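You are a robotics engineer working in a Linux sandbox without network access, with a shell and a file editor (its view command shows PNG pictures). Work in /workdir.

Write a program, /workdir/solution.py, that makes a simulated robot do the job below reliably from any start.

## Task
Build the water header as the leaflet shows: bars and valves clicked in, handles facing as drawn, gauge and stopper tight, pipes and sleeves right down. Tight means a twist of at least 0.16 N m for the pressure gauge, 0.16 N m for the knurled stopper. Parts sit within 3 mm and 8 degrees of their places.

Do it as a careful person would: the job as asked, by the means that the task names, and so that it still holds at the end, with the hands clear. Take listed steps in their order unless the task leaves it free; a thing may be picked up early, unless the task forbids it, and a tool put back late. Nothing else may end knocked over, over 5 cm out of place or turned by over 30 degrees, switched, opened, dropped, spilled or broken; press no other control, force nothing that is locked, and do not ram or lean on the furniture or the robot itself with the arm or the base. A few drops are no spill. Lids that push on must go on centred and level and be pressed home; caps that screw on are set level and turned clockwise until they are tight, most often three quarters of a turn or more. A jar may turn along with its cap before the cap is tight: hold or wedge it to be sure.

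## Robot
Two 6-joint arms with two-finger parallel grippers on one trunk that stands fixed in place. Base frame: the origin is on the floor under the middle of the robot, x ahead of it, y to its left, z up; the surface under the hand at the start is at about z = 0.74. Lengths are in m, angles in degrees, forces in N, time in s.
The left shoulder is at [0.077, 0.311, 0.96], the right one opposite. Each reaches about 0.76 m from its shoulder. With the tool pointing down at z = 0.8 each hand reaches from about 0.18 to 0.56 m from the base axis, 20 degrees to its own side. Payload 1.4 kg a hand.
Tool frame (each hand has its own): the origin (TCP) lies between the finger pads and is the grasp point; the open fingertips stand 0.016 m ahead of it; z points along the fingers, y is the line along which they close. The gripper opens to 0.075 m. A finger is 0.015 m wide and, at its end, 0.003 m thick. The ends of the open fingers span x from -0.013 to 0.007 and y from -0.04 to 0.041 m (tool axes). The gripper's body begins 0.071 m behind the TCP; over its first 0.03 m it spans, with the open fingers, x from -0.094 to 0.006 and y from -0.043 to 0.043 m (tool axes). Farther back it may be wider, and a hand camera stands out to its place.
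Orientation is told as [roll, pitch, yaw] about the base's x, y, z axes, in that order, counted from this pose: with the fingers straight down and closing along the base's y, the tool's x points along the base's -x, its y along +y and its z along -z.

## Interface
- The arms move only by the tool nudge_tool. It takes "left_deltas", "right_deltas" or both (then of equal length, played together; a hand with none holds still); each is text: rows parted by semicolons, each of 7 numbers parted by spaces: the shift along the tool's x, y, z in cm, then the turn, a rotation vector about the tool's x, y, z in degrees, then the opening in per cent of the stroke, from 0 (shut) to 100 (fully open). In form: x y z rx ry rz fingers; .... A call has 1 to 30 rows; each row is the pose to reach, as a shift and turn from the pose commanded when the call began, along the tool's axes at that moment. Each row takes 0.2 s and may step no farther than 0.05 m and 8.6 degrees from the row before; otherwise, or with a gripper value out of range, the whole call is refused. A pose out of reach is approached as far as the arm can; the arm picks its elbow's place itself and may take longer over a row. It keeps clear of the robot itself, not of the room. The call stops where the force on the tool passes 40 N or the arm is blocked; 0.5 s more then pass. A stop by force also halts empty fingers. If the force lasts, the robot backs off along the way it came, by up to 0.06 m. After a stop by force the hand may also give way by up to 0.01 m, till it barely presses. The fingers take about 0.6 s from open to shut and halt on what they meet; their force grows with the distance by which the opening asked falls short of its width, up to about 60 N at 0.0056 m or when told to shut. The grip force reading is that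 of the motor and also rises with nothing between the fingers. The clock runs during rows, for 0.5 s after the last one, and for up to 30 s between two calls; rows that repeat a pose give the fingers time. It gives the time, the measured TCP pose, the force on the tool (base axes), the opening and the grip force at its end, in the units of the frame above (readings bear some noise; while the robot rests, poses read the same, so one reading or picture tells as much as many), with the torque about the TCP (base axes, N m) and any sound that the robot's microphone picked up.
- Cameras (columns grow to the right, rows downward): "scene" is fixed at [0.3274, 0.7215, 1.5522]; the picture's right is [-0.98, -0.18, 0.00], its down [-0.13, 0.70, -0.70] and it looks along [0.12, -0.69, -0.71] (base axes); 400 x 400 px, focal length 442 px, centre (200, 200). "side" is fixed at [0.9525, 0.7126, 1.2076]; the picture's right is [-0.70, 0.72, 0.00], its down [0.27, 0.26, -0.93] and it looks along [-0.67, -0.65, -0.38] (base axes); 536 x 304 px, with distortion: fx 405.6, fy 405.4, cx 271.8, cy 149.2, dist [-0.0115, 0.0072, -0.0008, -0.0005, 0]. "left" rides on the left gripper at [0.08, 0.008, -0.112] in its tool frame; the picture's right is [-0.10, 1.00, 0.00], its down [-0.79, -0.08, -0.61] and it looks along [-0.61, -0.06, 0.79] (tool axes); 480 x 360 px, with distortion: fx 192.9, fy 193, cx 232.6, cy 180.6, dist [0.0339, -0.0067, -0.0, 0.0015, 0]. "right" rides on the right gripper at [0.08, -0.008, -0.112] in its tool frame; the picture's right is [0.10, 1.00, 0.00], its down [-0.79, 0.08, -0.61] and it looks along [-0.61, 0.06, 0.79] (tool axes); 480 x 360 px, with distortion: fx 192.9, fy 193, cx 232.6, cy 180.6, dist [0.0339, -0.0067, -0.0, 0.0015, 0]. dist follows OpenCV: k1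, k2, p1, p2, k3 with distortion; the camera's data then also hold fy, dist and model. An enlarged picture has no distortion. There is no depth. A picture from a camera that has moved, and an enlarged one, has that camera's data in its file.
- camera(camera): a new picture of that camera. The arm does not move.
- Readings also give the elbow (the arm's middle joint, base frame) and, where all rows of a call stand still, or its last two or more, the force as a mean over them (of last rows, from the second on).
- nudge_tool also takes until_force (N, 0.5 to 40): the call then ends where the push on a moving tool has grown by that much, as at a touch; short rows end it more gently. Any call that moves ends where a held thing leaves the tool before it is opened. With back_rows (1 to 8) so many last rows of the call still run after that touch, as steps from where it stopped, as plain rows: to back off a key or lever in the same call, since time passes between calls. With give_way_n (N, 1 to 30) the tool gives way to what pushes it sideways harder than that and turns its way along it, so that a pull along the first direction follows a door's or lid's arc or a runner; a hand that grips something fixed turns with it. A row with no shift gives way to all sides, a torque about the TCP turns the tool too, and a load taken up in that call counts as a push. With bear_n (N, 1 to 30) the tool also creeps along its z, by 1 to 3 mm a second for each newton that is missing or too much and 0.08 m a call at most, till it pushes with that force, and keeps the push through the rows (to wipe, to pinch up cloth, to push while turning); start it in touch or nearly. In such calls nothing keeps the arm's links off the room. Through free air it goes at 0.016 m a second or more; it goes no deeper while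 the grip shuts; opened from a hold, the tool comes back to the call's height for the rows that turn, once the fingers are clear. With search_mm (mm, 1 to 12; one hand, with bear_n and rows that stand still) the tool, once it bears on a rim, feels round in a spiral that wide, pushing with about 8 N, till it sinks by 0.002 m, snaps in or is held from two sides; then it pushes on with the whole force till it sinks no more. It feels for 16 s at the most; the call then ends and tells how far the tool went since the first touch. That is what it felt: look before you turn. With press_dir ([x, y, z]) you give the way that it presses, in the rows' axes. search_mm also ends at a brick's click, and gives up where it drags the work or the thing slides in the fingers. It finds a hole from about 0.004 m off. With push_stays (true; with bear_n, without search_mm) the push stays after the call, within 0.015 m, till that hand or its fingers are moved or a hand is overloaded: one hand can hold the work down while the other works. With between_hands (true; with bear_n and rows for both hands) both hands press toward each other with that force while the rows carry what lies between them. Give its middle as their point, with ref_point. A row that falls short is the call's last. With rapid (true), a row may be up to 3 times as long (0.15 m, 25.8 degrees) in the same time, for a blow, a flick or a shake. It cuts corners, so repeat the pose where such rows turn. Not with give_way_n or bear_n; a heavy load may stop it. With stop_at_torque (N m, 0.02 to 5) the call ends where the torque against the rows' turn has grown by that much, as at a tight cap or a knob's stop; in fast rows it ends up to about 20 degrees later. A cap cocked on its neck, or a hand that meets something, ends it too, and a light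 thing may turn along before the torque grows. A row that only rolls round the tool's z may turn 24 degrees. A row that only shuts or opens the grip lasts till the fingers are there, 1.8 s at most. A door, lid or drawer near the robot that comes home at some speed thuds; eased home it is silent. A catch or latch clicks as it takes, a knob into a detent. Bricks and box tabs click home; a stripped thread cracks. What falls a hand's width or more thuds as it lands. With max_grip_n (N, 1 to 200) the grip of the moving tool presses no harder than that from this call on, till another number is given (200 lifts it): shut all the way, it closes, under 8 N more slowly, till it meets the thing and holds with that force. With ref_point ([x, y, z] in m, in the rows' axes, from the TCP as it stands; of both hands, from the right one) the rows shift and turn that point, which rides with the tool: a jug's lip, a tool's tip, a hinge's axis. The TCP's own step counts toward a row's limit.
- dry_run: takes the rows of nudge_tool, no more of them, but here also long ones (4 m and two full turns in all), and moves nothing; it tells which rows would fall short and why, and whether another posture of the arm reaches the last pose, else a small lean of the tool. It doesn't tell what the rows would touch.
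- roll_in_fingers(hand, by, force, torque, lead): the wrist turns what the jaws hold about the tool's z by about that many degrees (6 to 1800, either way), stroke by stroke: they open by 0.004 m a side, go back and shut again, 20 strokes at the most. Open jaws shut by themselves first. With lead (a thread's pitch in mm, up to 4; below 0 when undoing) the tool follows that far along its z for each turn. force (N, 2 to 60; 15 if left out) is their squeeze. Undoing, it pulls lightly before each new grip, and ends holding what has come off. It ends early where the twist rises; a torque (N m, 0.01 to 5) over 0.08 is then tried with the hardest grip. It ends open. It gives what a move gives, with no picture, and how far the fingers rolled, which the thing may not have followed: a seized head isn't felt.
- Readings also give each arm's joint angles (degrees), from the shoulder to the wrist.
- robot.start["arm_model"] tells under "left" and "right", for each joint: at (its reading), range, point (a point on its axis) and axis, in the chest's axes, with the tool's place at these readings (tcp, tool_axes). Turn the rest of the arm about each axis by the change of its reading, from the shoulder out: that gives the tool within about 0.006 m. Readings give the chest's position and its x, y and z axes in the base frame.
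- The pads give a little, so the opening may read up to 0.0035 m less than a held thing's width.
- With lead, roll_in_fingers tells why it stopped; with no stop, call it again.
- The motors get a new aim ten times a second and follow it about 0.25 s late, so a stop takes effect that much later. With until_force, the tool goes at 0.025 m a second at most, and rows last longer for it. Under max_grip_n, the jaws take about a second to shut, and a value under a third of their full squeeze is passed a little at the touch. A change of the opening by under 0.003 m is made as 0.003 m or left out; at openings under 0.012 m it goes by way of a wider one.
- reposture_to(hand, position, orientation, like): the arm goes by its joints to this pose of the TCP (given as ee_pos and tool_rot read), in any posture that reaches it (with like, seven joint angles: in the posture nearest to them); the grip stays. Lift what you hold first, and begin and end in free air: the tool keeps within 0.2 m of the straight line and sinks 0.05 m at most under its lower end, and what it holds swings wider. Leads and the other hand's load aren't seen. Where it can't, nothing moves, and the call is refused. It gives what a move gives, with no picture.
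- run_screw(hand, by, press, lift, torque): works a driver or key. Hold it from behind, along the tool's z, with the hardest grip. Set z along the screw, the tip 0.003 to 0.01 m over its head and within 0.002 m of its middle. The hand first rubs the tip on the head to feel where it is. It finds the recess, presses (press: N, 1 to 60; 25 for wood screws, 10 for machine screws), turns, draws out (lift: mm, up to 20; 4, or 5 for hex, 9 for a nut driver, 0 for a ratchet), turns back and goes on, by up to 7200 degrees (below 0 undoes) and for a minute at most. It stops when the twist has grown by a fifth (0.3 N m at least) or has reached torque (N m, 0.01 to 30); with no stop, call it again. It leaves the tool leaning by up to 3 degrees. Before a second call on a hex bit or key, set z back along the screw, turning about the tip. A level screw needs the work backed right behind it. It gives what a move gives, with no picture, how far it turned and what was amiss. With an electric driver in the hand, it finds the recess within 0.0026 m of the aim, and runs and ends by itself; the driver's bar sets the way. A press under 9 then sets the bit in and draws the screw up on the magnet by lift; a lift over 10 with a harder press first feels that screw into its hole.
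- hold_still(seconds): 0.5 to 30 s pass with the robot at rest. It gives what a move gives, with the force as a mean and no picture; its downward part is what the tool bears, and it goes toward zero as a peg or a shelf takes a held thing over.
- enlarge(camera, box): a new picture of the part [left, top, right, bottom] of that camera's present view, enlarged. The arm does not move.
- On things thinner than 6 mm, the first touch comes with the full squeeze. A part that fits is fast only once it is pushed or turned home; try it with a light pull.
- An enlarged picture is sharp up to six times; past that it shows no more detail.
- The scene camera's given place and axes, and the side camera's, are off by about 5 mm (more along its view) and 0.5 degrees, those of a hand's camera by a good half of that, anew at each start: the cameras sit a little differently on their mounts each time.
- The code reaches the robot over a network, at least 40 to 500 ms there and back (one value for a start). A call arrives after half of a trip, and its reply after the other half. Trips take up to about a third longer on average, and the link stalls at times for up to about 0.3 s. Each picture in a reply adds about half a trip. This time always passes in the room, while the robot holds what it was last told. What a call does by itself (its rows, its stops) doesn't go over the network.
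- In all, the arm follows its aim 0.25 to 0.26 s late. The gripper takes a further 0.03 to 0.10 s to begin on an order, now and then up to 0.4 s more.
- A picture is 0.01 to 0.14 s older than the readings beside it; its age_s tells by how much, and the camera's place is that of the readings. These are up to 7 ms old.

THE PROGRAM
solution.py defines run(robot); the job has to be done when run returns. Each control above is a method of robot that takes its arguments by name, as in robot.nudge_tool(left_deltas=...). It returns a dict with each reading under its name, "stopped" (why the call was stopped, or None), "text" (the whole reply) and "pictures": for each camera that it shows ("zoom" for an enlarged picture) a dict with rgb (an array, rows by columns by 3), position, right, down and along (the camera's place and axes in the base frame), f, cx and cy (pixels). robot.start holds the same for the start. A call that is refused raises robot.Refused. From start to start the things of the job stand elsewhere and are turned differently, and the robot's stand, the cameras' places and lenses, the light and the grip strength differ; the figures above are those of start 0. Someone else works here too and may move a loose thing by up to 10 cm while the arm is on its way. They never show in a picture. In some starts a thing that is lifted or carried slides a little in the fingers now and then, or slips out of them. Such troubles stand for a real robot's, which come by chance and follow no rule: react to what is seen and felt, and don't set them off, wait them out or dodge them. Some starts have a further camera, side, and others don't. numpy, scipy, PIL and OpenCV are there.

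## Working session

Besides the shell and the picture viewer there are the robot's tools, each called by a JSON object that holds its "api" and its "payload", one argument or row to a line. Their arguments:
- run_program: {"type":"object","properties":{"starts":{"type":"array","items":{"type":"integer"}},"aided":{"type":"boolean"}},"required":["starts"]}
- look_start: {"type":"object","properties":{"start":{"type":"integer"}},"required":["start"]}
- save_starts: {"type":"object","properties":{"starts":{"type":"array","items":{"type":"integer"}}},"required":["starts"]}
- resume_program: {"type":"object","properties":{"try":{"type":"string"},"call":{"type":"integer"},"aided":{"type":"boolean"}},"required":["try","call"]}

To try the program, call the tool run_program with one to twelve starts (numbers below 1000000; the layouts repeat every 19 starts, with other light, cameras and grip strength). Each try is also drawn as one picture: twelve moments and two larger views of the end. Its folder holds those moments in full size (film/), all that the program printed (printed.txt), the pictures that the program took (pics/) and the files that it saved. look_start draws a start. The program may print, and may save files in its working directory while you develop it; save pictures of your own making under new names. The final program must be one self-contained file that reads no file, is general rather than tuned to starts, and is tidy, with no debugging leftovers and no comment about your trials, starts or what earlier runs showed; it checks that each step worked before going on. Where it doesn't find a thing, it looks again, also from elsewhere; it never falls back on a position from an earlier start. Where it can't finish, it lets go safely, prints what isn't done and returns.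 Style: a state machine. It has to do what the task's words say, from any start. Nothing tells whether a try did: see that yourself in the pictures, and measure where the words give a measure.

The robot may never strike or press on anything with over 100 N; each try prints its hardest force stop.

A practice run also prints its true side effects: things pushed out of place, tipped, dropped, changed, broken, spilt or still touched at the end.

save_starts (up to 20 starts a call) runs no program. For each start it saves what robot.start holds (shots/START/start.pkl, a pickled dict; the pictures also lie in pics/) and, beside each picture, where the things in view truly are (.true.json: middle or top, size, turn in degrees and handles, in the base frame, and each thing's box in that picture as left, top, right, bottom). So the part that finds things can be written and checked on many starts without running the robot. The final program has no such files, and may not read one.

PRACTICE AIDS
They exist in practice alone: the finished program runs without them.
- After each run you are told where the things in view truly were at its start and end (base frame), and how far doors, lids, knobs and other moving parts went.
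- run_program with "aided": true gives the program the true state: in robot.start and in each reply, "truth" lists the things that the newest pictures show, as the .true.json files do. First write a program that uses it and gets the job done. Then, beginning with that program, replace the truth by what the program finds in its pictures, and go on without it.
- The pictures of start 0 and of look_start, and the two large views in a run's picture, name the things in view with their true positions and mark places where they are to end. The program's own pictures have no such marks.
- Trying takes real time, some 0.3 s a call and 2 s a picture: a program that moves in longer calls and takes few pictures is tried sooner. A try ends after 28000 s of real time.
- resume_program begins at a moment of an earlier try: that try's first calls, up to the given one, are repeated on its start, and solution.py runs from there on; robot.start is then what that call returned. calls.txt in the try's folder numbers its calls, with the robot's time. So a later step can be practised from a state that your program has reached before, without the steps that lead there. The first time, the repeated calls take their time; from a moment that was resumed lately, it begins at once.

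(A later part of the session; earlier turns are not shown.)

View /workdir/tmp/m.png

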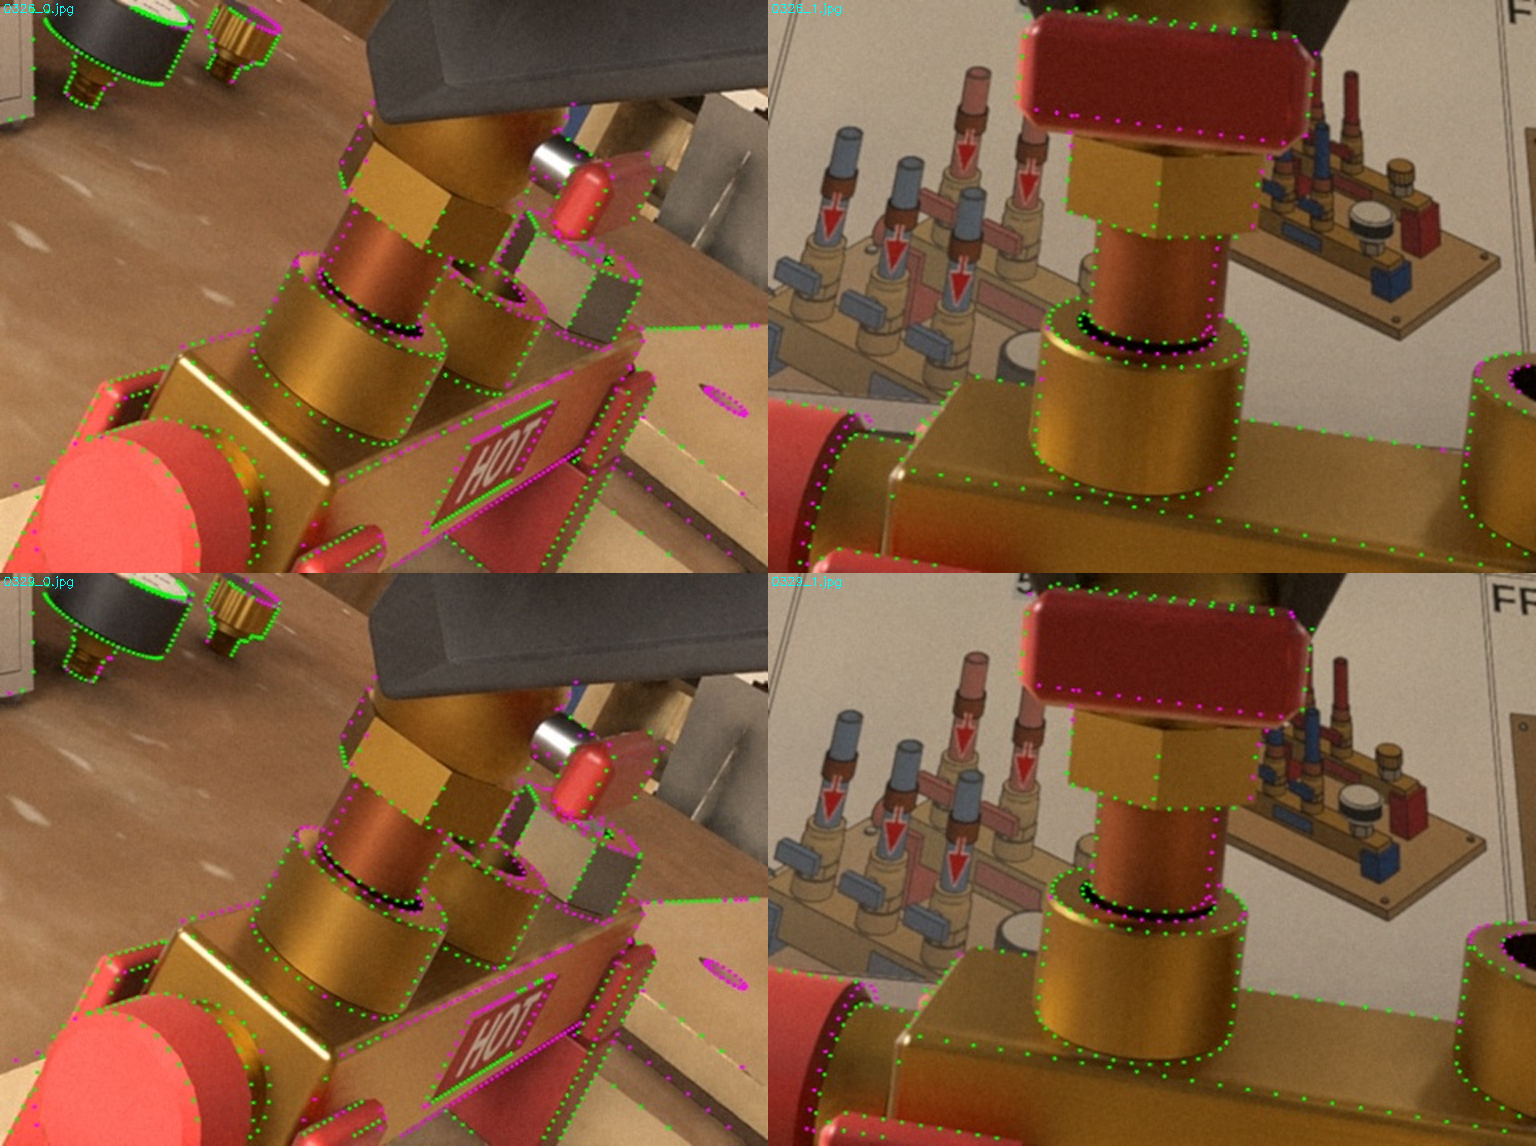

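```bash
cd /workdir; python - <<'E'
import cv2,numpy as np
ims=[]
for f,box in (('0326_1',(150,120,320,260)),('0326_0',(150,100,320,240))):
    im=cv2.imread('runs/043_start41/fit/%s.jpg'%f)[::-1,::-1]
    x0,y0,x1,y1=box
    ims.append(cv2.resize(im[y0:y1,x0:x1],None,fx=4.4,fy=4.4,interpolation=cv2.INTER_CUBIC))
cv2.imwrite('tmp/m.png',np.hstack(ims))
E
cat src/30_vision.py
```

```text
# ---------------------------------------------------------------- pictures

def colour_features(rgb):
    """Redness, blueness and brightness on log scales."""
    logs = np.log(np.maximum(rgb, 0) + np.float32(8))
    return np.stack([logs[..., 0] - logs[..., 1], logs[..., 2] - logs[..., 1], logs.mean(-1)], -1)


class View:
    """A picture without distortion, and the pose of the camera on its mount."""

    def __init__(self, picture, mount=None):
        self.f, self.centre = picture["f"], np.array([picture["cx"], picture["cy"]]) - 0.5
        self.rgb = np.asarray(picture["rgb"], np.float32)
        self.size = np.array(self.rgb.shape[1::-1])
        if "dist" in picture:
            lens, ideal = (np.array([[self.f, 0, self.centre[0]], [0, fy, self.centre[1]], [0, 0, 1]])
                           for fy in (picture["fy"], self.f))
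            maps = cv2.initUndistortRectifyMap(lens, np.array(picture["dist"], float), None, ideal,
                                               tuple(self.size), cv2.CV_32FC1)
            self.rgb = cv2.remap(self.rgb, *maps, cv2.INTER_CUBIC, borderMode=cv2.BORDER_REPLICATE)
        self.frame = pose(picture["position"], nearest_turn(np.c_[picture["right"], picture["down"], picture["along"]]))
        self.mount, self.tint, self.blurred, self.hidden = mount, np.zeros(3), {}, None

    @property
    def eye(self):
        return self.frame[:3, 3]

    def project(self, points):
        local = (points - self.eye) @ self.frame[:3, :3]
        depth = np.maximum(local[..., 2], 1e-4)
        return local[..., :2] * (self.f / depth)[..., None] + self.centre, depth

    def rays(self, pixels):
        flat = (pixels - self.centre) / self.f
        return unit(np.concatenate([flat, np.ones_like(flat[..., :1])], -1)) @ self.frame[:3, :3].T

    def holds(self, pixels, margin=3):
        return ((pixels > margin) & (pixels < self.size - 1 - margin)).all(-1)

    def shows(self, pixels):
        """Whether pixels lie in the picture and aren't hidden by the robot."""
        columns, rows = np.clip(pixels, 0, self.size - 1).astype(int).T
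        return self.holds(pixels) & ~self.hidden[rows, columns]

    def sight(self, body):
        """How well a still shows a body: the part of it that is in the picture, times its scale there."""
        pixels, depth = self.project(carry(body.frame, body.shape.swatches[0]))
        return self.shows(pixels).mean() * self.f / norm(body.middle - self.eye)

    def mask(self, solids, margin):
        """The pixels that are covered by the hulls of some sets of points."""
        mask = np.zeros(self.size[::-1], np.uint8)
        for points in solids:
            pixels, depth = self.project(points)
            if (depth > 0.01).sum() > 2:
                hull = cv2.convexHull(np.clip(pixels[depth > 0.01], -5000, 5000).round().astype(np.int32))
                cv2.fillConvexPoly(mask, hull, 1)
        return cv2.dilate(mask, np.ones((2 * margin + 1,) * 2, np.uint8)) > 0

    def still(self):
        """A copy that no longer rides on the arm."""
        still = copy(self)
        still.mount = None
        return still

    def box_round(self, points):
        """A box of the picture's proportions that holds some points, or None if they aren't in view."""
        pixels = self.project(np.asarray(points))[0]
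        if not self.holds(pixels.mean(0), 10):
            return None
        low, high = pixels.min(0) - 8, pixels.max(0) + 8
        half = self.size / 2 * np.clip(((high - low) / self.size).max(), 1 / 5, 0.7)
        middle = np.clip((low + high) / 2, half + 1, self.size - half - 1)
        return [int(n) for n in np.r_[middle - half, middle + half]]

    def sample(self, pixels, blur):
        blur = round(2 * blur) / 2 + 0.2
        if blur not in self.blurred:
            self.blurred[blur] = cv2.GaussianBlur(self.rgb, (0, 0), blur)
        return cv2.remap(self.blurred[blur], pixels.astype(np.float32), None, cv2.INTER_LINEAR,
                         borderMode=cv2.BORDER_REPLICATE)

    def adapt(self, tint):
        """Takes the bench's hue as known, and its brightness from the wood in this picture."""
        colours = colour_features(self.rgb[::6, ::6]).reshape(-1, 3)
        wooden = norm(colours[:, :2] - tint[:2]) < 0.07
        self.tint = np.r_[tint[:2], np.median(np.r_[colours[wooden, 2] - 0.05, [tint[2]] * 150])]

    def likeness(self, rgb):
        """For each colour, its row in the table LIKENESS."""
        cells = (colour_features(rgb) - self.tint - COLOUR_LOW) / COLOUR_STEP + 0.5
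        return np.ravel_multi_index(tuple(np.moveaxis(cells.astype(int), -1, 0)), COLOUR_CELLS, mode="clip")


def nearest_turn(matrix):
    u, _, v = np.linalg.svd(matrix)
    return u @ v


class Outline:
    """The edges that a scene should show in a view, and the evidence across each of them."""

    STEPS = 14

    def __init__(self, view, scene, wanted):
        self.view, self.scene = view, scene
        rows = [np.zeros((0, 8))]
        pixels, depth = view.project(scene.centre)
        shown = view.holds(pixels, -(2 * view.f * scene.reach / depth)[:, None])
        for i in np.nonzero(shown & (scene.crisp > 0) & wanted[scene.owner])[0]:
            rows.append(self.candidates(i))
        rows = np.vstack(rows)
        pixels, depth = view.project(rows[:, :3])
        along = (view.project(rows[:, :3] + 1e-4 * rows[:, 3:6])[0] - pixels) * (depth / view.f / 1e-4)[:, None]
        keep = view.holds(pixels, 4) & (depth > 0.04) & (norm(along) > 0.3)
        if view.mount is None:
            keep &= view.shows(pixels)
        rows, pixels, depth, along = rows[keep], pixels[keep], depth[keep], along[keep]
        solid, scale = rows[:, 6].astype(int), view.f / depth
        across = unit(along) @ [[0, 1], [-1, 0]]
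        side = np.maximum(1.0, 0.6 * MM * scale)
        one, two = (scene.cast(view.eye, view.rays(pixels + s * side[:, None] * across)) for s in (-1, 1))
        front = norm(rows[:, :3] - view.eye) - 2 * MM - 3 * side / scale
        keep = (one[1] == solid) | (two[1] == solid)
        for hit in (one, two):
            keep &= (hit[1] == solid) | (hit[0] > front)
        step = abs(one[0] - two[0]) > 4 * MM + 6 * side / scale
        keep &= (one[2] != two[2]) | step | ((one[3] * two[3]).sum(1) < 0.7)
        self.points, self.pixels, self.across = rows[keep, :3], pixels[keep], across[keep]
        self.solid, self.scale, self.owner = solid[keep], scale[keep], scene.owner[solid[keep]]
        self.materials = np.c_[one[2], two[2]][keep]
        self.own = np.c_[one[1] == solid, two[1] == solid][keep]
        plain = (self.materials[:, 0] == self.materials[:, 1]) & (scene.bore[self.solid] == 0)
        self.length = (rows[:, 7] * np.minimum(norm(along), 1))[keep] * scene.crisp[self.solid]
        self.length *= np.where(plain, 0.35, 1)
        slope = ((self.pixels - view.centre) * self.across).sum(1) / view.f
        self.pull = (np.c_[self.across, -slope] * self.scale[:, None]) @ view.frame[:3, :3].T

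    def candidates(self, i):
        """Rows of point, direction, solid and length for the edges of a solid that face the camera."""
        solid, frame = self.scene.solids[i], self.scene.frame[i]
        eye = (self.view.eye - frame[:3, 3]) @ frame[:3, :3]
        stride = int(np.clip(max(3.5 * norm(eye) / self.view.f, solid.reach / 25) / MM, 2, 9))
        edges = solid.edges[stride // 2::stride]
        sight = eye - edges[:, :3]
        edges = edges[((sight * edges[:, 6:9]).sum(1) > 0) | ((sight * edges[:, 9:]).sum(1) > 0), :6]
        if 0 < solid.radius < norm(eye[:2]):
            count = int(2 * solid.half[2] / (stride * MM))
            levels = np.outer((np.arange(count) - (count - 1) / 2) * stride * MM, Z)
            for sign in (-1, 1):
                angle = np.arctan2(eye[1], eye[0]) + sign * np.arccos(solid.radius / norm(eye[:2]))
                line = levels + solid.radius * np.array([np.cos(angle), np.sin(angle), 0])
                edges = np.vstack([edges, np.c_[line, np.tile(Z, (count, 1))]])
        return np.c_[carry(frame, edges[:, :3]), edges[:, 3:] @ frame[:3, :3].T,
                     np.tile([i, stride * MM], (len(edges), 1))]

    def measure(self, reach):
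        """Looks for edges up to reach (pixels, for each point) to both sides."""
        view, n = self.view, self.STEPS
        self.step = np.clip(reach / (n - 4), np.maximum(0.6, 0.2 * MM * self.scale), None)
        self.evidence = self.offsets = np.zeros((len(self.points), 2 * n - 5))
        if not len(self.points):
            return
        line = self.pixels[:, None] + (np.arange(-n, n + 1) * self.step[:, None])[..., None] * self.across[:, None]
        aside = (self.across @ [[0, 1], [-1, 0]] * np.maximum(1.2, 0.6 * MM * self.scale)[:, None])[:, None]
        lanes = [view.sample(line + s * aside, 0.45 * np.median(self.step) + 0.2) for s in (-1, 0, 1)]
        colours = sum(lanes) / 3
        level = colours[:, 1:-1].mean(-1) + 25
        slope = norm(colours[:, 2:] - colours[:, :-2])
        drift = norm(lanes[2] - lanes[0])[:, 1:-1] * (self.step[:, None] / norm(aside))
        left, middle, right = slope[:, 1:-3], slope[:, 2:-2], slope[:, 3:-1]
        contrast = (np.maximum(slope - 1.2 * drift, 0) / level)[:, 2:-2]
        peak = (middle >= left) & (middle > right)
        cells = view.likeness(colours)
        before, after = cells[:, :-6], cells[:, 6:]
        first, second = self.materials[:, :1], self.materials[:, 1:]
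        floor = np.where(self.own, 0.15, 0.5)
        fits = (np.maximum(LIKENESS[before, first], floor[:, :1]) * np.maximum(LIKENESS[after, second], floor[:, 1:]))
        spills = np.maximum(LIKENESS[after, first] - LIKENESS[after, second],
                            LIKENESS[before, second] - LIKENESS[before, first])
        self.evidence = peak * contrast ** 2 / (contrast ** 2 + 0.07 ** 2) * fits * (1 - 0.7 * np.clip(spills, 0, 1))
        fine = np.clip((left - right) / (2 * (left - 2 * middle + right) - 1e-6), -0.5, 0.5)
        self.offsets = (np.arange(3 - n, n - 2) + fine) * self.step[:, None]

    def match(self, shift, width):
        """For edges shifted by so many pixels: where their evidence lies, and how much there is."""
        weights = self.evidence * np.exp(-0.5 * ((self.offsets - shift[:, None]) / width[:, None]) ** 2)
        sharp = weights ** 2
        best = weights.max(1, initial=0)
        return (sharp * self.offsets).sum(1) / (sharp.sum(1) + 1e-12), best * 1.25 / (best + 0.25)

    def profile(self, width):
        """Evidence as a function of the shift in steps, widened for a coarse search."""
        n = self.evidence.shape[1]
        kernel = np.exp(-0.5 * ((np.arange(-2, n + 2)[:, None] - np.arange(n)) / width) ** 2)
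        kernel[[0, -1]] = 0
        return (self.evidence[:, None] * kernel).max(2, initial=0) * self.length[:, None]


class Fit:
    """Moves the camera mounts and the bodies, as far as their covariances allow, onto the edges seen."""

    def __init__(self, views, bodies, wanted=None):
        self.views, self.bodies = views, bodies
        self.wanted = np.array([wanted is None or b in wanted for b in bodies])
        nodes = [v.mount for v in views] + [b for b, w in zip(bodies, self.wanted) if w and self.in_sight(b)]
        self.nodes = [n for n in dict.fromkeys(nodes) if n is not None and n.cov is not None]
        self.slots = {n: slice(6 * i, 6 * i + 6) for i, n in enumerate(self.nodes)}
        self.prior = np.zeros((6 * len(self.nodes),) * 2)
        for node, slot in self.slots.items():
            self.prior[slot, slot] = np.linalg.inv(node.cov)
        self.moved = np.zeros(len(self.prior))
        self.cov = np.linalg.inv(self.prior)

    def in_sight(self, body):
        for view in self.views:
            pixel, depth = view.project(body.middle)
            if view.holds(pixel, -1.5 * view.f * body.shape.size / depth):
                return True
        return False

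    def run(self, searches=1, rounds=2):
        for i in range(searches):
            self.observe(self.cov * 0.2 ** i, 2.6)
            self.apply(self.settle(self.search(0.45 ** i), (1.6, 1.2)))
        for i in range(rounds):
            self.observe(self.cov, 0)
            self.apply(self.settle(0 * self.moved, (3, 2, 1.5, 1.5) if i == 0 else (2, 1.5, 1.3)))
        return self

    def commit(self):
        """Keeps what was learnt as the bodies' new covariances."""
        for node, slot in self.slots.items():
            node.cov = self.posterior[slot, slot] + 0.02 * (node.cov - self.posterior[slot, slot])
        return self

    def observe(self, cov, sigmas):
        scene = Scene(self.bodies)
        self.outlines = [Outline(view, scene, self.wanted) for view in self.views]
        self.slopes = [self.slope(outline) for outline in self.outlines]
        for outline, slope in zip(self.outlines, self.slopes):
            outline.measure(sigmas * np.sqrt(np.maximum((slope @ cov * slope).sum(1), 0)))

    def slope(self, outline):
        """How far each edge point moves across itself for each twist of each node."""
        out = np.zeros((len(outline.points), len(self.moved)))
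        for node, slot in self.slots.items():
            rides = np.array([b is node or b.holder is node for b in self.bodies], float)
            sign = (rides - (outline.view.mount is node))[outline.owner]
            rows = np.nonzero(sign)[0]
            pull = outline.pull[rows] * sign[rows, None]
            out[rows, slot] = np.c_[pull, np.cross(outline.points[rows] - node.middle, pull)]
        return out

    def search(self, spread):
        """A random search, node by node, for the twists with the most evidence."""
        slope = np.vstack([s / o.step[:, None] for s, o in zip(self.slopes, self.outlines)]).astype(np.float32)
        profiles = [np.vstack([o.profile(width) for o in self.outlines]) for width in (2.0, 1.0)]
        twist, last = 0 * self.moved, profiles[0].shape[1] - 1
        for node, slot in self.slots.items():
            rows = np.nonzero(slope[:, slot].any(1))[0]
            stride = 1 + len(rows) // 500
            rows = rows[::stride]
            base = slope[rows] @ twist + last / 2 + 0.5
            root, best = np.linalg.cholesky(node.cov) * spread, np.zeros((1, 6))
            for size, count, profile in ((1.1, 700, 0), (0.4, 300, 0), (0.2, 200, 1), (0.1, 200, 1)):
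                tries = np.vstack([best, best[RNG.integers(len(best), size=count)]
                                   + size * RNG.normal(size=(count, 6)) @ root.T])
                cells = np.clip(base + tries.astype(np.float32) @ slope[rows, slot].T, 0, last).astype(int)
                gain = profiles[profile][rows, cells].sum(1) * stride / (4 * MM)
                total = tries + self.moved[slot]
                best = tries[np.argsort(0.3 * (total @ self.prior[slot, slot] * total).sum(1) - gain)[:8]]
            twist[slot] = best[0]
        return twist

    def settle(self, twist, widths):
        for width in widths:
            matrix, vector = self.prior.copy(), -self.prior @ self.moved
            found, length = np.zeros((2, len(self.bodies)))
            for outline, slope in zip(self.outlines, self.slopes):
                offset, share = outline.match(slope @ twist, width * outline.step + 0.15 * MM * outline.scale)
                noise = (0.4 * outline.step) ** 2 + 0.3 ** 2 + (0.2 * MM * outline.scale) ** 2
                outline.offset, outline.share = offset, share
                outline.weight = share * outline.length / (8 * MM) / noise
                matrix += slope.T * outline.weight @ slope
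                vector += slope.T @ (outline.weight * offset)
                found += np.bincount(outline.owner, share * outline.length, len(found))
                length += np.bincount(outline.owner, outline.length, len(found))
            twist = np.linalg.solve(matrix, vector)
        self.posterior = np.linalg.inv(matrix)
        for i in np.nonzero(self.wanted)[0]:
            self.bodies[i].seen, self.bodies[i].support = length[i], found[i] / (length[i] + 1e-9)
        return twist

    def apply(self, twist):
        self.moved += twist
        for node, slot in reversed(self.slots.items()):
            motion = twist_about(twist[slot], node.middle)
            riders = [b for b in self.bodies if b.holder is node] + [v for v in self.views if v.mount is node]
            for thing in [node] + riders:
                thing.frame = motion @ thing.frame
```

View /workdir/tmp/m.png

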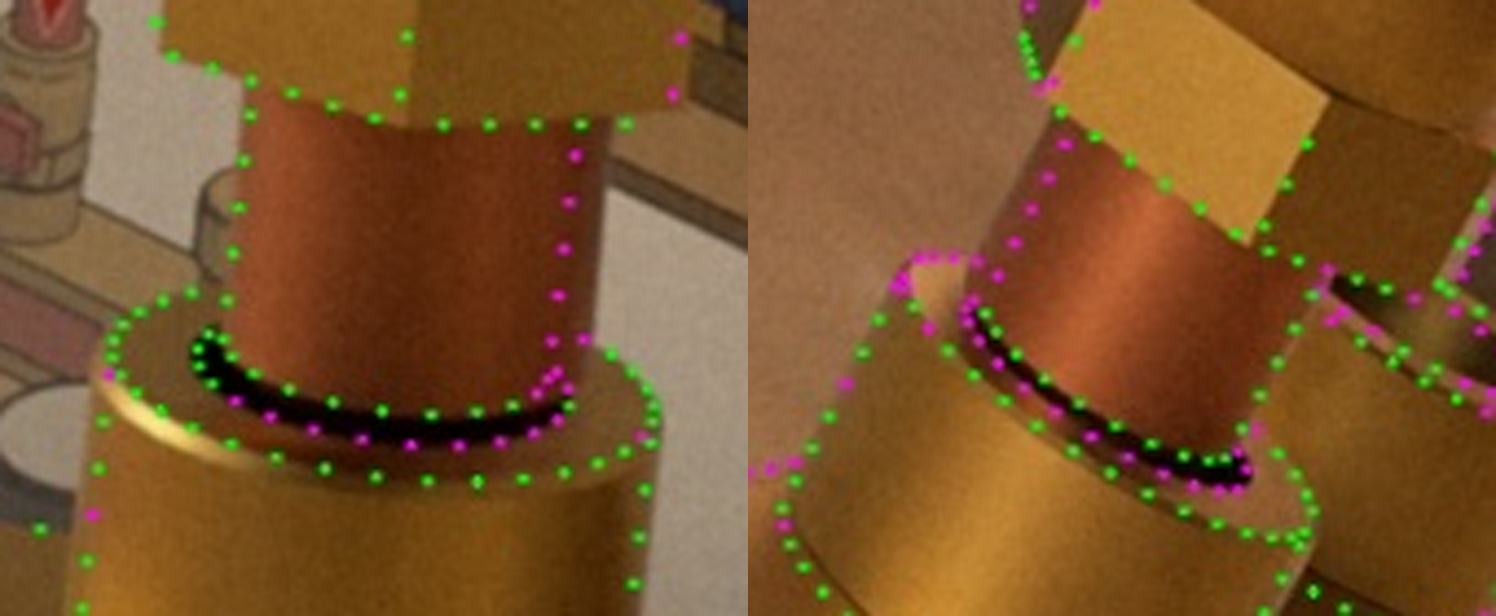

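```bash
cd /workdir; cat exp/measure1.py; cat dev.py; cat src/10_solids.py; ls runs/043_start41/pics | sed -n 100,112p; ls runs/043_start41/ck | sed -n 10,20p; head -c 600 runs/043_start41/calls.txt
```

```text
exec(open('/workdir/exp/measure0.py').read().split("if __name__")[0])
import scipy.sparse as sp
B=scene17()
R=turn_onto(Z,unit(np.array([-.1,-1,0.])))
G=groups('/workdir/data/close17',81)
views=[]; mounts=[]
for h,fs in G:
    vs=[View(load_pic(f)) for f in fs]; H=hand(vs[0],h)
    for v,f in zip(vs,fs): v.mount=H[0]; v.name=f[-13:]; v.H=H
    covs=[b.cov for b in B]
    for b in B: b.cov=None
    F0=vs[0].frame; Fit(vs[:1],B+H,B).run(3,1)
    for v in vs[1:]: v.frame=vs[0].frame@inverse(F0)@v.frame
    for b,c in zip(B,covs): b.cov=c
    views+=vs; mounts.append(H[0]); H[0].cov=doubt(3,3,1,1)
names={id(s):n for n,s in dict(board=BOARD,hot=BARS[RED],cold=BARS[BLUE],valve=VALVES[BLUE],rvalve=VALVES[RED],pipe=PIPES[BLUE],rpipe=PIPES[RED],sleeve=SLEEVE,stopper=STOPPER,gauge=GAUGE,tray=PARTS_TRAY,ptray=PIPE_TRAY,bench=BENCH_TOP).items()}
class Fit2(Fit):
    def observe(self,cov,sigmas):
        self.outlines=[]
        for v in self.views:
            sc=Scene(self.bodies+v.H); o=Outline(v,sc,np.r_[self.wanted,[False]*3]); self.outlines.append(o)
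        self.slopes=[self.slope(o) for o in self.outlines]
        for o in self.outlines: o.measure(np.zeros(len(o.points)))
    def apply(self,twist):
        Fit.apply(self,twist)
        for node,slot in self.slots.items():
            for v in self.views:
                if v.mount is node:
                    for s,b in zip((-1,1),v.H[1:]): b.frame=node.frame@pose([0,s*.0375,0])
for m in mounts: m.cov=None
for b in B[-2:]:
    b.cov=doubt(5,4,.1,.1); Fit([v for v in views[:27]],B,[b]).run(3,2); b.cov=doubt(2,2,.1,.1)
for m in mounts: m.cov=doubt(3,3,1,1)
f=Fit2(views,B); f.run(0,4)
# face offsets
keys={}; rows=[]
for o,S in zip(f.outlines,f.slopes):
    for k in range(len(o.points)):
        if o.share[k]<.2: continue
        i=o.solid[k]; sc=o.scene; s=sc.solids[i]; F=sc.frame[i]; b=sc.bodies[sc.owner[i]]; p=(o.points[k]-F[:3,3])@F[:3,:3]
        n=names[id(b.shape)]; n={'rvalve':'valve','rpipe':'pipe'}.get(n,n); j=b.shape.solids.index(s); faces=[]
        if s.radius:
            r=norm(p[:2]); rad=np.r_[p[:2]/r,0]
            faces.append(('r' if abs(r-s.radius)<1e-5 else 'bore',rad))
            if abs(abs(p[2])-s.half[2])<1e-6: faces.append(('top' if p[2]>0 else 'bot',Z))
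            if n in('tray','board','hot','cold'): faces+= [('cx',X),('cy',Y)]
        else:
            for m,pl in enumerate(s.planes):
                if abs(pl[:3]@p+pl[3])<1e-6:
                    a=abs(pl[:3]).argmax()
                    if abs(pl[a])>.999 and (a==2 or s.planes[7,3]<-8): faces.append(('xyz'[a]+('+' if pl[a]>0 else '-'),np.eye(3)[a]))
                    else: faces.append(('flat',pl[:3]))
        rows.append((S[k],[(keys.setdefault((n,j,fn),len(keys)),o.pull[k]@F[:3,:3]@d) for fn,d in faces],o.offset[k],o.weight[k]))
N=len(f.moved); A=np.zeros((len(rows),N+len(keys)),np.float32)
for r,(s,fs,off,w) in enumerate(rows):
    A[r,:N]=s
    for c,v in fs: A[r,N+c]=v
y=np.array([r[2] for r in rows]); w=np.array([r[3] for r in rows]); w0=w.copy()
P=np.zeros((A.shape[1],)*2); P[:N,:N]=f.prior; P[N:,N:]=np.eye(len(keys))/(1.5*MM)**2
A=A.astype(float)
for it in range(4):
    Hh=P+A.T*w@A; x=np.linalg.solve(Hh,A.T@(w*y)-np.r_[f.prior@f.moved,np.zeros(len(keys))]); res=y-A@x; w=w0/(1+res**2/1.5**2)
sd=np.sqrt(np.diag(np.linalg.inv(Hh)))
print('rms px',np.sqrt(np.average(y**2,weights=w)),np.sqrt(np.average(res**2,weights=w)))
out={}
for (n,j,fn),c in sorted(keys.items()):
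    if sd[N+c]<1.1*MM: out.setdefault((n,j),[]).append('%s %+.1f(%.1f)'%(fn,x[N+c]/MM,sd[N+c]/MM))
for k,v in out.items(): print(k,' '.join(v))
for b in B[1:]:
    d=x[f.slots[b]] if b in f.slots else np.zeros(6)
    print(b.name,(b.frame[:3,3]+d[:3])/MM,(turn_vector(b.frame[:3,:3])+d[3:])/DEG,round(b.support,2))
pickle.dump([(v.name,v.frame) for v in views],open('/workdir/tmp/views17.pkl','wb'))
ims=[draw(v,None,outline=o,text=v.name) for v,o in zip(views,f.outlines) if 'zoom' in v.name]
for i in range(0,len(ims),16): sheet(ims[i:i+16],4,'/workdir/tmp/m%d.png'%(i//16))
"""dev helpers: exec(open('/workdir/dev.py').read())"""
import glob, json, pickle, os, time, sys
for _f in sorted(glob.glob('/workdir/src/*.py')): exec(compile(open(_f).read(),_f,'exec'))
np.set_printoptions(precision=2,suppress=True,linewidth=170)
def load_pic(f):
    c=json.load(open(f[:-4]+'.json')); c['rgb']=cv2.imread(f)[...,::-1]; return c
def draw(view,bodies,k=1,outline=None,text=''):
    im=cv2.resize(np.clip(view.rgb[...,::-1],0,255).astype('u1'),None,fx=k,fy=k,interpolation=cv2.INTER_CUBIC)
    o=outline or Outline(view,Scene(bodies),np.ones(len(bodies),bool))
    sh=getattr(o,'share',np.ones(len(o.points)))
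    for p,s in zip((o.pixels+.5)*k-.5,sh):
        cv2.circle(im,(int(p[0]*16),int(p[1]*16)),10,(0,255,0) if s>.4 else (255,0,255),-1,cv2.LINE_AA,4)
    cv2.putText(im,text,(3,12),0,.42,(255,255,0))
    return im
def sheet(ims,cols,out='/workdir/tmp/m.png'):
    h=max(i.shape[0] for i in ims); w=max(i.shape[1] for i in ims); M=np.zeros((-(-len(ims)//cols)*h,cols*w,3),'u1')
    for k,i in enumerate(ims): r,c=divmod(k,cols); M[r*h:r*h+i.shape[0],c*w:c*w+i.shape[1]]=i
    cv2.imwrite(out,M)
def load_sv(n):
    start,rec=pickle.load(open('/workdir/data/sv/%d.pkl'%n,'rb'))
    for r in rec: r[2]['rgb']=cv2.imdecode(r[2]['rgb'],1)
    return start,rec
class Replay:
    def __init__(s,start): s.start=start; s.pic=None
    def camera(s,camera): return {'pictures':{camera:s.pic}}
def q_of(a,p): return joint_angles(a.hand,pose(p['position'],nearest_turn(np.c_[p['right'],p['down'],p['along']]))@inverse(CAMERA[a.hand]))
def replay(n,cls=None):
    start,rec=load_sv(n); c=(cls or Cell)(Replay(start)); V={'fingers':[],'survey':[],'leaflet':[],'leafzoom':[]}; q0=[a.q for a in c.arms]
    for a in c.arms: a.take(a.model.joints(leaning(np.array([.27,SHOULDER[a.hand][1]*1.47,1.0]),SHOULDER[a.hand][1]*1.4,0))); a.parked=a.q
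    for tag,h,p,w,_ in rec:
        a=c.arms[h=='right']; c.robot.pic=p; a.width=w; a.take(q_of(a,p)); V[tag].append(c.snap(a)); a.take(a.parked)
        if tag=='fingers' and len(V[tag])%2==0: c.calibrate_camera(a,V[tag][-2:])
    return c,V
def yawed(x,y,z,a): return pose([x,y,z],turn(Z*a*DEG))
def shape_of(n):
    col=RED if('red' in n or 'hot' in n) else BLUE
    return PIPES[col] if 'pipe' in n else SLEEVE if 'sleeve' in n else BARS[col] if 'bar' in n else VALVES[col]
TRUTH=pickle.load(open('/workdir/data/truth.pkl','rb'))
def crops(views,things,body,k=4,n=6,size=160):
    out=[]
    for v in sorted(views,key=lambda v:-v.still().sight(body))[:n]:
        v=v.still(); p,d=v.project(body.middle); r=1.25*body.shape.size*v.f/d+3; s=size/(2*r)
        M=np.array([[s,0,size/2-s*p[0]],[0,s,size/2-s*p[1]]]); im=cv2.warpAffine(np.clip(v.rgb[...,::-1],0,255).astype('u1'),M,(size,size),flags=cv2.INTER_CUBIC)
        B=things+([] if body in things else [body]); o=Outline(v,Scene(B),np.array([b is body for b in B])); o.measure(np.zeros(len(o.points))); sh=o.match(np.zeros(len(o.points)),1.3*o.step+.15*MM*o.scale)[1]
        for q,x in zip(o.pixels@M[:,:2].T+M[:,2],sh): cv2.circle(im,(int(q[0]*16),int(q[1]*16)),12,(0,255,0) if x>.4 else (255,0,255),-1,cv2.LINE_AA,4)
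        out.append(np.ascontiguousarray(im[::-1,::-1]))
    while len(out)<n: out.append(np.zeros((size,size,3),'u1'))
    cv2.putText(out[0],'%s %.2f'%(body.name,body.support),(2,10),0,.38,(255,255,255))
    return out
def with_debug():
    g=globals(); exec(compile(open('/workdir/debug.py').read(),'debug.py','exec'),g); DBG.pics=False; g['log']=print
def pics_of(run): return sorted(glob.glob('/workdir/runs/%s/pics/*.png'%run),key=lambda f:int(os.path.basename(f).split('_')[0]))
def view_of(c,f):
    p=load_pic(f); p['rgb']=np.ascontiguousarray(p['rgb'])
    a=min(c.arms,key=lambda a:norm(SHOULDER[a.hand]-p['position'])) if 'hand' not in p else c.arms[p['hand']=='right']
    c.robot=Replay({}); c.robot.pic=p; a.take(q_of(a,p)); return c.snap(a)
def tune(make,params,cases,steps=(.8,.4,.2)):
    """cases: list of (views, others, frame, cov); coordinate search on the support"""
    params=dict(params)
    def score(p):
        sh=make(**p); tot=[]
        for V,others,F,cov in cases:
            b=Body('x',sh,F,cov); f=Fit(V,others+[b],[b]).run(0,2 if cov is not None else 0)
            if cov is None: f.observe(f.cov,0); f.settle(0*f.moved,(1.3,))
            tot.append(sum((o.length*o.match(np.zeros(len(o.points)),.8*o.step+.1*MM*o.scale)[1]).sum() for o in f.outlines)/b.seen)
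        return np.mean(tot)
    best=score(params)
    for st in steps:
        for k in params:
            for sg in (1,-1):
                while True:
                    p=dict(params); p[k]=round(p[k]+sg*st,2); s=score(p)
                    if s>best: best,params=s,p
                    else: break
        print(round(best,3),params,flush=True)
    return params
# ---------------------------------------------------------------- solids

BENCH, WOOD, BRASS, COPPER, RED, BLUE, DARK, PALE, STEEL, PAPER, SHADE, ANY = range(12)


class Solid:
    """A convex block of up to eight faces, or a cylinder along its own z."""

    def __init__(self, material, frame, half, radius=0.0, bore=0.0, corners=None, crisp=1.0):
        self.material, self.frame, self.half = material, frame, half
        self.radius, self.bore, self.crisp = radius, bore, crisp
        self.planes = np.tile([0, 0, 1, -9.0], (8, 1))
        if corners is None:
            self.planes[:2] = [[0, 0, 1, -half[2]], [0, 0, -1, -half[2]]]
            self.reach = np.hypot(radius, half[2])
            self.edges = self.rims()
            corners = np.vstack([radius * circle(12) + half[2] * end for end in (Z, -Z)])
        else:
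            self.hull = ConvexHull(corners)
            first = np.unique(self.hull.equations.round(4) + 0.0, axis=0, return_index=True)[1]
            self.planes[:len(first)] = self.hull.equations[first]
            self.reach = norm(corners).max()
            self.edges = self.creases()
        self.corners = carry(frame, corners)

    def rims(self):
        """Rows of point, direction and the two faces' normals, one for each mm of edge."""
        rows = []
        for radius in filter(None, (self.radius, self.bore)):
            out = circle(int(2 * np.pi * radius / MM))
            for end in (Z, -Z):
                cap = np.broadcast_to(end, out.shape)
                wall = out if radius == self.radius else cap
                rows.append(np.c_[radius * out + self.half[2] * end, np.cross(Z, out), cap, wall])
        return np.vstack(rows)

    def creases(self):
        hull, rows = self.hull, [np.zeros((0, 12))]
        for face, others in enumerate(hull.neighbors):
            for other in others[others > face] if self.crisp else ():
                one, two = hull.equations[[face, other], :3]
                a, b = hull.points[np.intersect1d(hull.simplices[face], hull.simplices[other])]
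                count = int(norm(b - a) / MM)
                if one @ two < 0.99 and count > 2:
                    points = np.linspace(a, b, count + 1)[1:-1]
                    rows.append(np.c_[points, np.tile(np.r_[unit(b - a), one, two], (count - 1, 1))])
        return np.vstack(rows)

    def skin(self, step):
        """Points spread over the surface, in the shape's frame."""
        if self.radius:
            ring = circle(max(6, int(2 * np.pi * self.radius / step))) * self.radius
            levels = np.linspace(-1, 1, 2 + int(2 * self.half[2] / step)) * self.half[2]
            points = [ring + z * Z for z in levels] + [ring[::2] / 2 + z * Z for z in levels[[0, -1]]]
        else:
            points = [self.hull.points]
            for a, b, c in self.hull.points[self.hull.simplices]:
                n = 1 + int(1.3 * max(norm(b - a), norm(c - a), norm(c - b)) / step)
                i, j = np.triu_indices(n + 1)
                points.append(a + np.outer(i / n, b - a) + np.outer(1 - j / n, c - a))
        points = np.vstack(points)
        return carry(self.frame, points[np.unique((1.3 * points / step).round(), axis=0, return_index=True)[1]])


def circle(count):
    angles = np.arange(count) * 2 * np.pi / count
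    return np.c_[np.cos(angles), np.sin(angles), 0 * angles]


def block(material, corners, crisp=1.0):
    """The convex hull of corners given in mm."""
    corners = np.array(corners, float) * MM
    low, high = corners.min(0), corners.max(0)
    middle = (low + high) / 2
    return Solid(material, pose(middle), (high - low) / 2, corners=corners - middle, crisp=crisp)


def box(material, xs, ys, zs, crisp=1.0):
    return block(material, [(x, y, z) for x in xs for y in ys for z in zs], crisp)


def nut(material, flats, zs, y=0.0, spin=0.0, crisp=1.0):
    ring = circle(6) @ turn(spin * DEG * Z).T * flats / np.sqrt(3)
    return block(material, np.vstack([ring + [0, y, z] for z in zs]), crisp)


def rod(material, radius, span, axis=Z, at=(0, 0, 0), bore=0.0, crisp=1.0):
    frame = pose((np.array(at) + axis * np.mean(span)) * MM, turn_onto(Z, axis))
    half = np.array([radius, radius, abs(span[1] - span[0]) / 2]) * MM
    return Solid(material, frame, half, radius * MM, bore * MM, crisp=crisp)


class Shape:
    """Solids joined rigidly."""

    FIELDS = ("material", "frame", "half", "radius", "bore", "crisp", "planes", "reach")

    def __init__(self, solids):
        self.solids = solids
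        for name in self.FIELDS:
            setattr(self, name, np.array([getattr(s, name) for s in solids]))
        centres = self.frame[:, :3, 3]
        spans = (abs(self.frame[:, :3, :3]) @ self.half[..., None])[..., 0]
        self.low, self.high = (centres - spans).min(0), (centres + spans).max(0)
        self.middle, self.size = (self.low + self.high) / 2, norm(self.high - self.low) / 2
        self.centroid = np.average(centres, 0, self.half.prod(1))
        self.round = bool(self.radius.all())
        self.reversible = self.round and len(solids) == 1
        self.flat = (self.high - self.low)[0] > 0.06
        self.skins = {}

    def skin(self, step):
        if step not in self.skins:
            self.skins[step] = np.vstack([s.skin(step) for s in self.solids])
        return self.skins[step]

    @cached_property
    def swatches(self):
        """Points on the surface with their normals, materials and signs; rare materials get more than their share."""
        scene, ways, rows = Scene([Body("", self, pose())]), unit(RNG.normal(size=(24, 3))), []
        for way in np.vstack([ways, -ways]):
            eye = self.middle + way
            rays = unit(RNG.uniform(self.low, self.high, (150, 3)) - eye)
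            depth, solid, material, normal = scene.cast(eye, rays)
            rows.append(np.c_[eye + depth[:, None] * rays, normal, material, 1 + 0 * depth][solid >= 0])
        rows = np.vstack(rows)
        if self.flat:
            rows = np.vstack([self.margin(), rows[np.isin(rows[:, 6], (RED, BLUE))]])
        chosen = [RNG.permutation(np.nonzero(rows[:, 6] == m)[0]) for m in np.unique(rows[:, 6])]
        counts = np.sqrt([len(c) for c in chosen])
        total = 260 if self.flat else 130
        rows = rows[np.concatenate([c[:int(1 + total * n / counts.sum())] for c, n in zip(chosen, counts)])]
        return rows[:, :3], rows[:, 3:6], rows[:, 6].astype(int), rows[:, 7].astype(np.int8)

    def margin(self):
        """Swatches just inside the upper face of the first solid, and with the other sign just outside it."""
        solid, ring = self.solids[0], circle(600)[:, :2]
        plane = solid.hull.equations[solid.hull.equations[:, 2].argmax()]
        corners = solid.corners[abs(solid.hull.points @ plane[:3] + plane[3]) < 1e-6]
        _, spans, axes = np.linalg.svd(corners - corners.mean(0))
        signs = np.resize([1, -1], len(ring))
        halves = spans[:2] / 2 - (signs * RNG.uniform(3 * MM, 20 * MM, len(ring)))[:, None]
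        points = corners.mean(0) + ring / abs(ring).max(1)[:, None] * halves @ axes[:2]
        return np.c_[points, np.tile(np.r_[plane[:3], solid.material], (len(ring), 1)), signs]

    @cached_property
    def postures(self):
        """Turns in which the shape may be found, leaving aside a turn about the vertical."""
        if self.high[1] > 0.05:
            return turn(np.outer(np.arange(4) * np.pi / 2, Y))
        lying = turn(np.pi / 2 * Y) @ turn(np.outer(np.arange(8) * np.pi / 4, Z))
        return np.concatenate([lying, [np.eye(3)] * 7, [turn(np.pi * Y)]])

    @cached_property
    def hull(self):
        points = self.skin(max(4 * MM, self.size / 12))
        return points[ConvexHull(points).vertices]


class Body:
    """A shape at a pose; cov tells how well that pose is known (None: exactly)."""

    def __init__(self, name, shape, frame, cov=None, holder=None):
        self.name, self.shape, self.frame, self.cov, self.holder = name, shape, frame, cov, holder
        self.support = self.seen = self.quality = self.merit = 0.0
        self.inspected = False

    @property
    def middle(self):
        return carry(self.frame, self.shape.middle)

    def corners(self):
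        """For each solid, points whose hull it is."""
        return [carry(self.frame, solid.corners) for solid in self.shape.solids]

    def surround(self, margin):
        """Points that enclose the body with a margin."""
        return carry(self.frame, np.array(list(product(*zip(self.shape.low - margin, self.shape.high + margin)))))

    def loosen(self, *spreads):
        if self.cov is not None:
            self.cov = self.cov + doubt(*spreads)

    def put(self, frame):
        """Gives the body a new pose; its covariance turns with it."""
        if self.cov is not None:
            self.cov = turned_doubt(self.cov, frame[:3, :3] @ self.frame[:3, :3].T)
        self.frame = frame


class Scene:
    """The solids of several bodies in the base frame, for rays and distances."""

    def __init__(self, bodies):
        self.bodies = bodies
        for name in Shape.FIELDS:
            setattr(self, name, np.concatenate([getattr(b.shape, name) for b in bodies]))
        self.solids = [s for b in bodies for s in b.shape.solids]
        self.owner = np.concatenate([[i] * len(b.shape.solids) for i, b in enumerate(bodies)])
        self.frame = np.array([b.frame for b in bodies])[self.owner] @ self.frame
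        self.axes, self.centre = self.frame[:, :3, :3], self.frame[:, :3, 3]

    def cast(self, eye, rays):
        """Depth, solid, material and normal of what unit rays from one eye meet first."""
        towards = self.centre - eye
        slack = (towards ** 2).sum(1) - self.reach ** 2
        ray, solid = np.nonzero(rays @ towards.T > np.where(slack > 0, np.sqrt(abs(slack)), -9))
        start = np.einsum("mi,mij->mj", -towards, self.axes)
        height = (np.einsum("mki,mi->mk", self.planes[..., :3], start) + self.planes[..., 3])[solid]
        start, way = start[solid], np.einsum("ni,nij->nj", rays[ray], self.axes[solid])
        normals = self.planes[solid, :, :3]
        rate = np.einsum("nki,ni->nk", normals, way) + 1e-12
        times = -height / rate
        entries = np.where(rate < 0, times, -9)
        enter, leave = entries.max(1), np.where(rate > 0, times, 9).min(1)
        normal = normals[np.arange(len(ray)), entries.argmax(1)]
        radius = np.where(self.radius[solid] > 0, self.radius[solid], 99)
        a = (way[:, :2] ** 2).sum(1) + 1e-12
        b = (way[:, :2] * start[:, :2]).sum(1)
        square = b * b - a * ((start[:, :2] ** 2).sum(1) - radius ** 2)
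        root = np.sqrt(abs(square))
        on_wall = (-b - root) / a > enter
        enter = np.where(on_wall, (-b - root) / a, enter)
        met = (square > 0) & (enter > 0) & (enter < np.minimum(leave, (root - b) / a))
        inside = norm((start + enter[:, None] * way)[:, :2]) < self.bore[solid]
        enter = np.where(inside, (np.sqrt(abs(square - a * (radius ** 2 - self.bore[solid] ** 2))) - b) / a, enter)
        outward = unit((start + enter[:, None] * way) * [1, 1, 0])
        normal = np.where(on_wall[:, None], outward, np.where(inside[:, None], -outward, normal))
        hits = np.nonzero(met & (enter < leave))[0]
        hits = hits[np.argsort(-enter[hits])]
        out = np.full(len(rays), 9.0), np.full(len(rays), -1), np.full(len(rays), ANY), np.zeros_like(rays)
        normal = np.einsum("nij,nj->ni", self.axes[solid[hits]], normal[hits])
        for target, value in zip(out, (enter[hits], solid[hits], self.material[solid[hits]], normal)):
            target[ray[hits]] = value
        return out

    def distance(self, points, limit=0.03):
        """How far each point is from the nearest solid, up to a limit."""
        flat = points.reshape(-1, 3).astype(np.float32)
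        out = np.full(len(flat), limit, np.float32)
        spans = (abs(self.axes) @ self.half[..., None])[..., 0] + limit
        lows, highs = self.centre - spans, self.centre + spans
        near = (lows < flat.max(0)).all(1) & (highs > flat.min(0)).all(1)
        columns = np.ascontiguousarray(flat.T)
        for owner in np.unique(self.owner[near]):
            group = np.nonzero(near & (self.owner == owner))[0]
            close = inside_box(columns, lows[group].min(0), highs[group].max(0))
            nearby = columns[:, close]
            for i in group if len(close) else ():
                chosen = close[inside_box(nearby, lows[i], highs[i])]
                if len(chosen):
                    local = self.axes[i].T @ (flat[chosen] - self.centre[i]).T
                    gap = (self.planes[i, :, :3] @ local + self.planes[i, :, 3:]).max(0)
                    if self.radius[i]:
                        gap = np.maximum(gap, np.hypot(local[0], local[1]) - self.radius[i])
                    out[chosen] = np.minimum(out[chosen], gap)
        return out.reshape(points.shape[:-1])


def inside_box(columns, low, high):
    low, high = low.astype(np.float32)[:, None], high.astype(np.float32)[:, None]
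    return np.nonzero(((columns > low) & (columns < high)).all(0))[0]


1020_zoom.png
1021_zoom.json
1021_zoom.png
1023_zoom.json
1023_zoom.png
1024_zoom.json
1024_zoom.png
1026_zoom.json
1026_zoom.png
1027_zoom.json
1027_zoom.png
1029_zoom.json
1029_zoom.png
0173_CHOOSE.pkl
0185_ENTER.pkl
0233_FASTEN.pkl
0242_CHECK.pkl
0244_CHOOSE.pkl
0260_RECOVER.pkl
0260_SURVEY.pkl
0297_CHOOSE.pkl
0309_ENTER.pkl
0442_RECOVER.pkl
0450_SURVEY.pkl
1 0.8 s reposture_to
2 3.1 s nudge_tool
3 3.4 s camera
4 6.0 s nudge_tool
5 6.2 s camera
6 8.4 s nudge_tool
7 8.6 s camera
8 9.8 s nudge_tool
9 10.0 s enlarge
10 11.6 s nudge_tool
11 11.8 s enlarge
12 15.5 s nudge_tool
13 16.4 s reposture_to
14 18.1 s nudge_tool
15 18.3 s camera
16 21.0 s nudge_tool
17 21.2 s camera
18 23.4 s nudge_tool
19 23.6 s camera
20 24.8 s nudge_tool
21 25.0 s enlarge
22 26.4 s nudge_tool
23 26.6 s enlarge
24 30.1 s nudge_tool
25 31.8 s nudge_tool
26 35.3 s nudge_tool
27 35.5 s camera
28 37.7 s nudge_tool
29 37.9 s camera
30 40.7 s nudge_tool
31 40.9 s camera
32 43.3 s 
```

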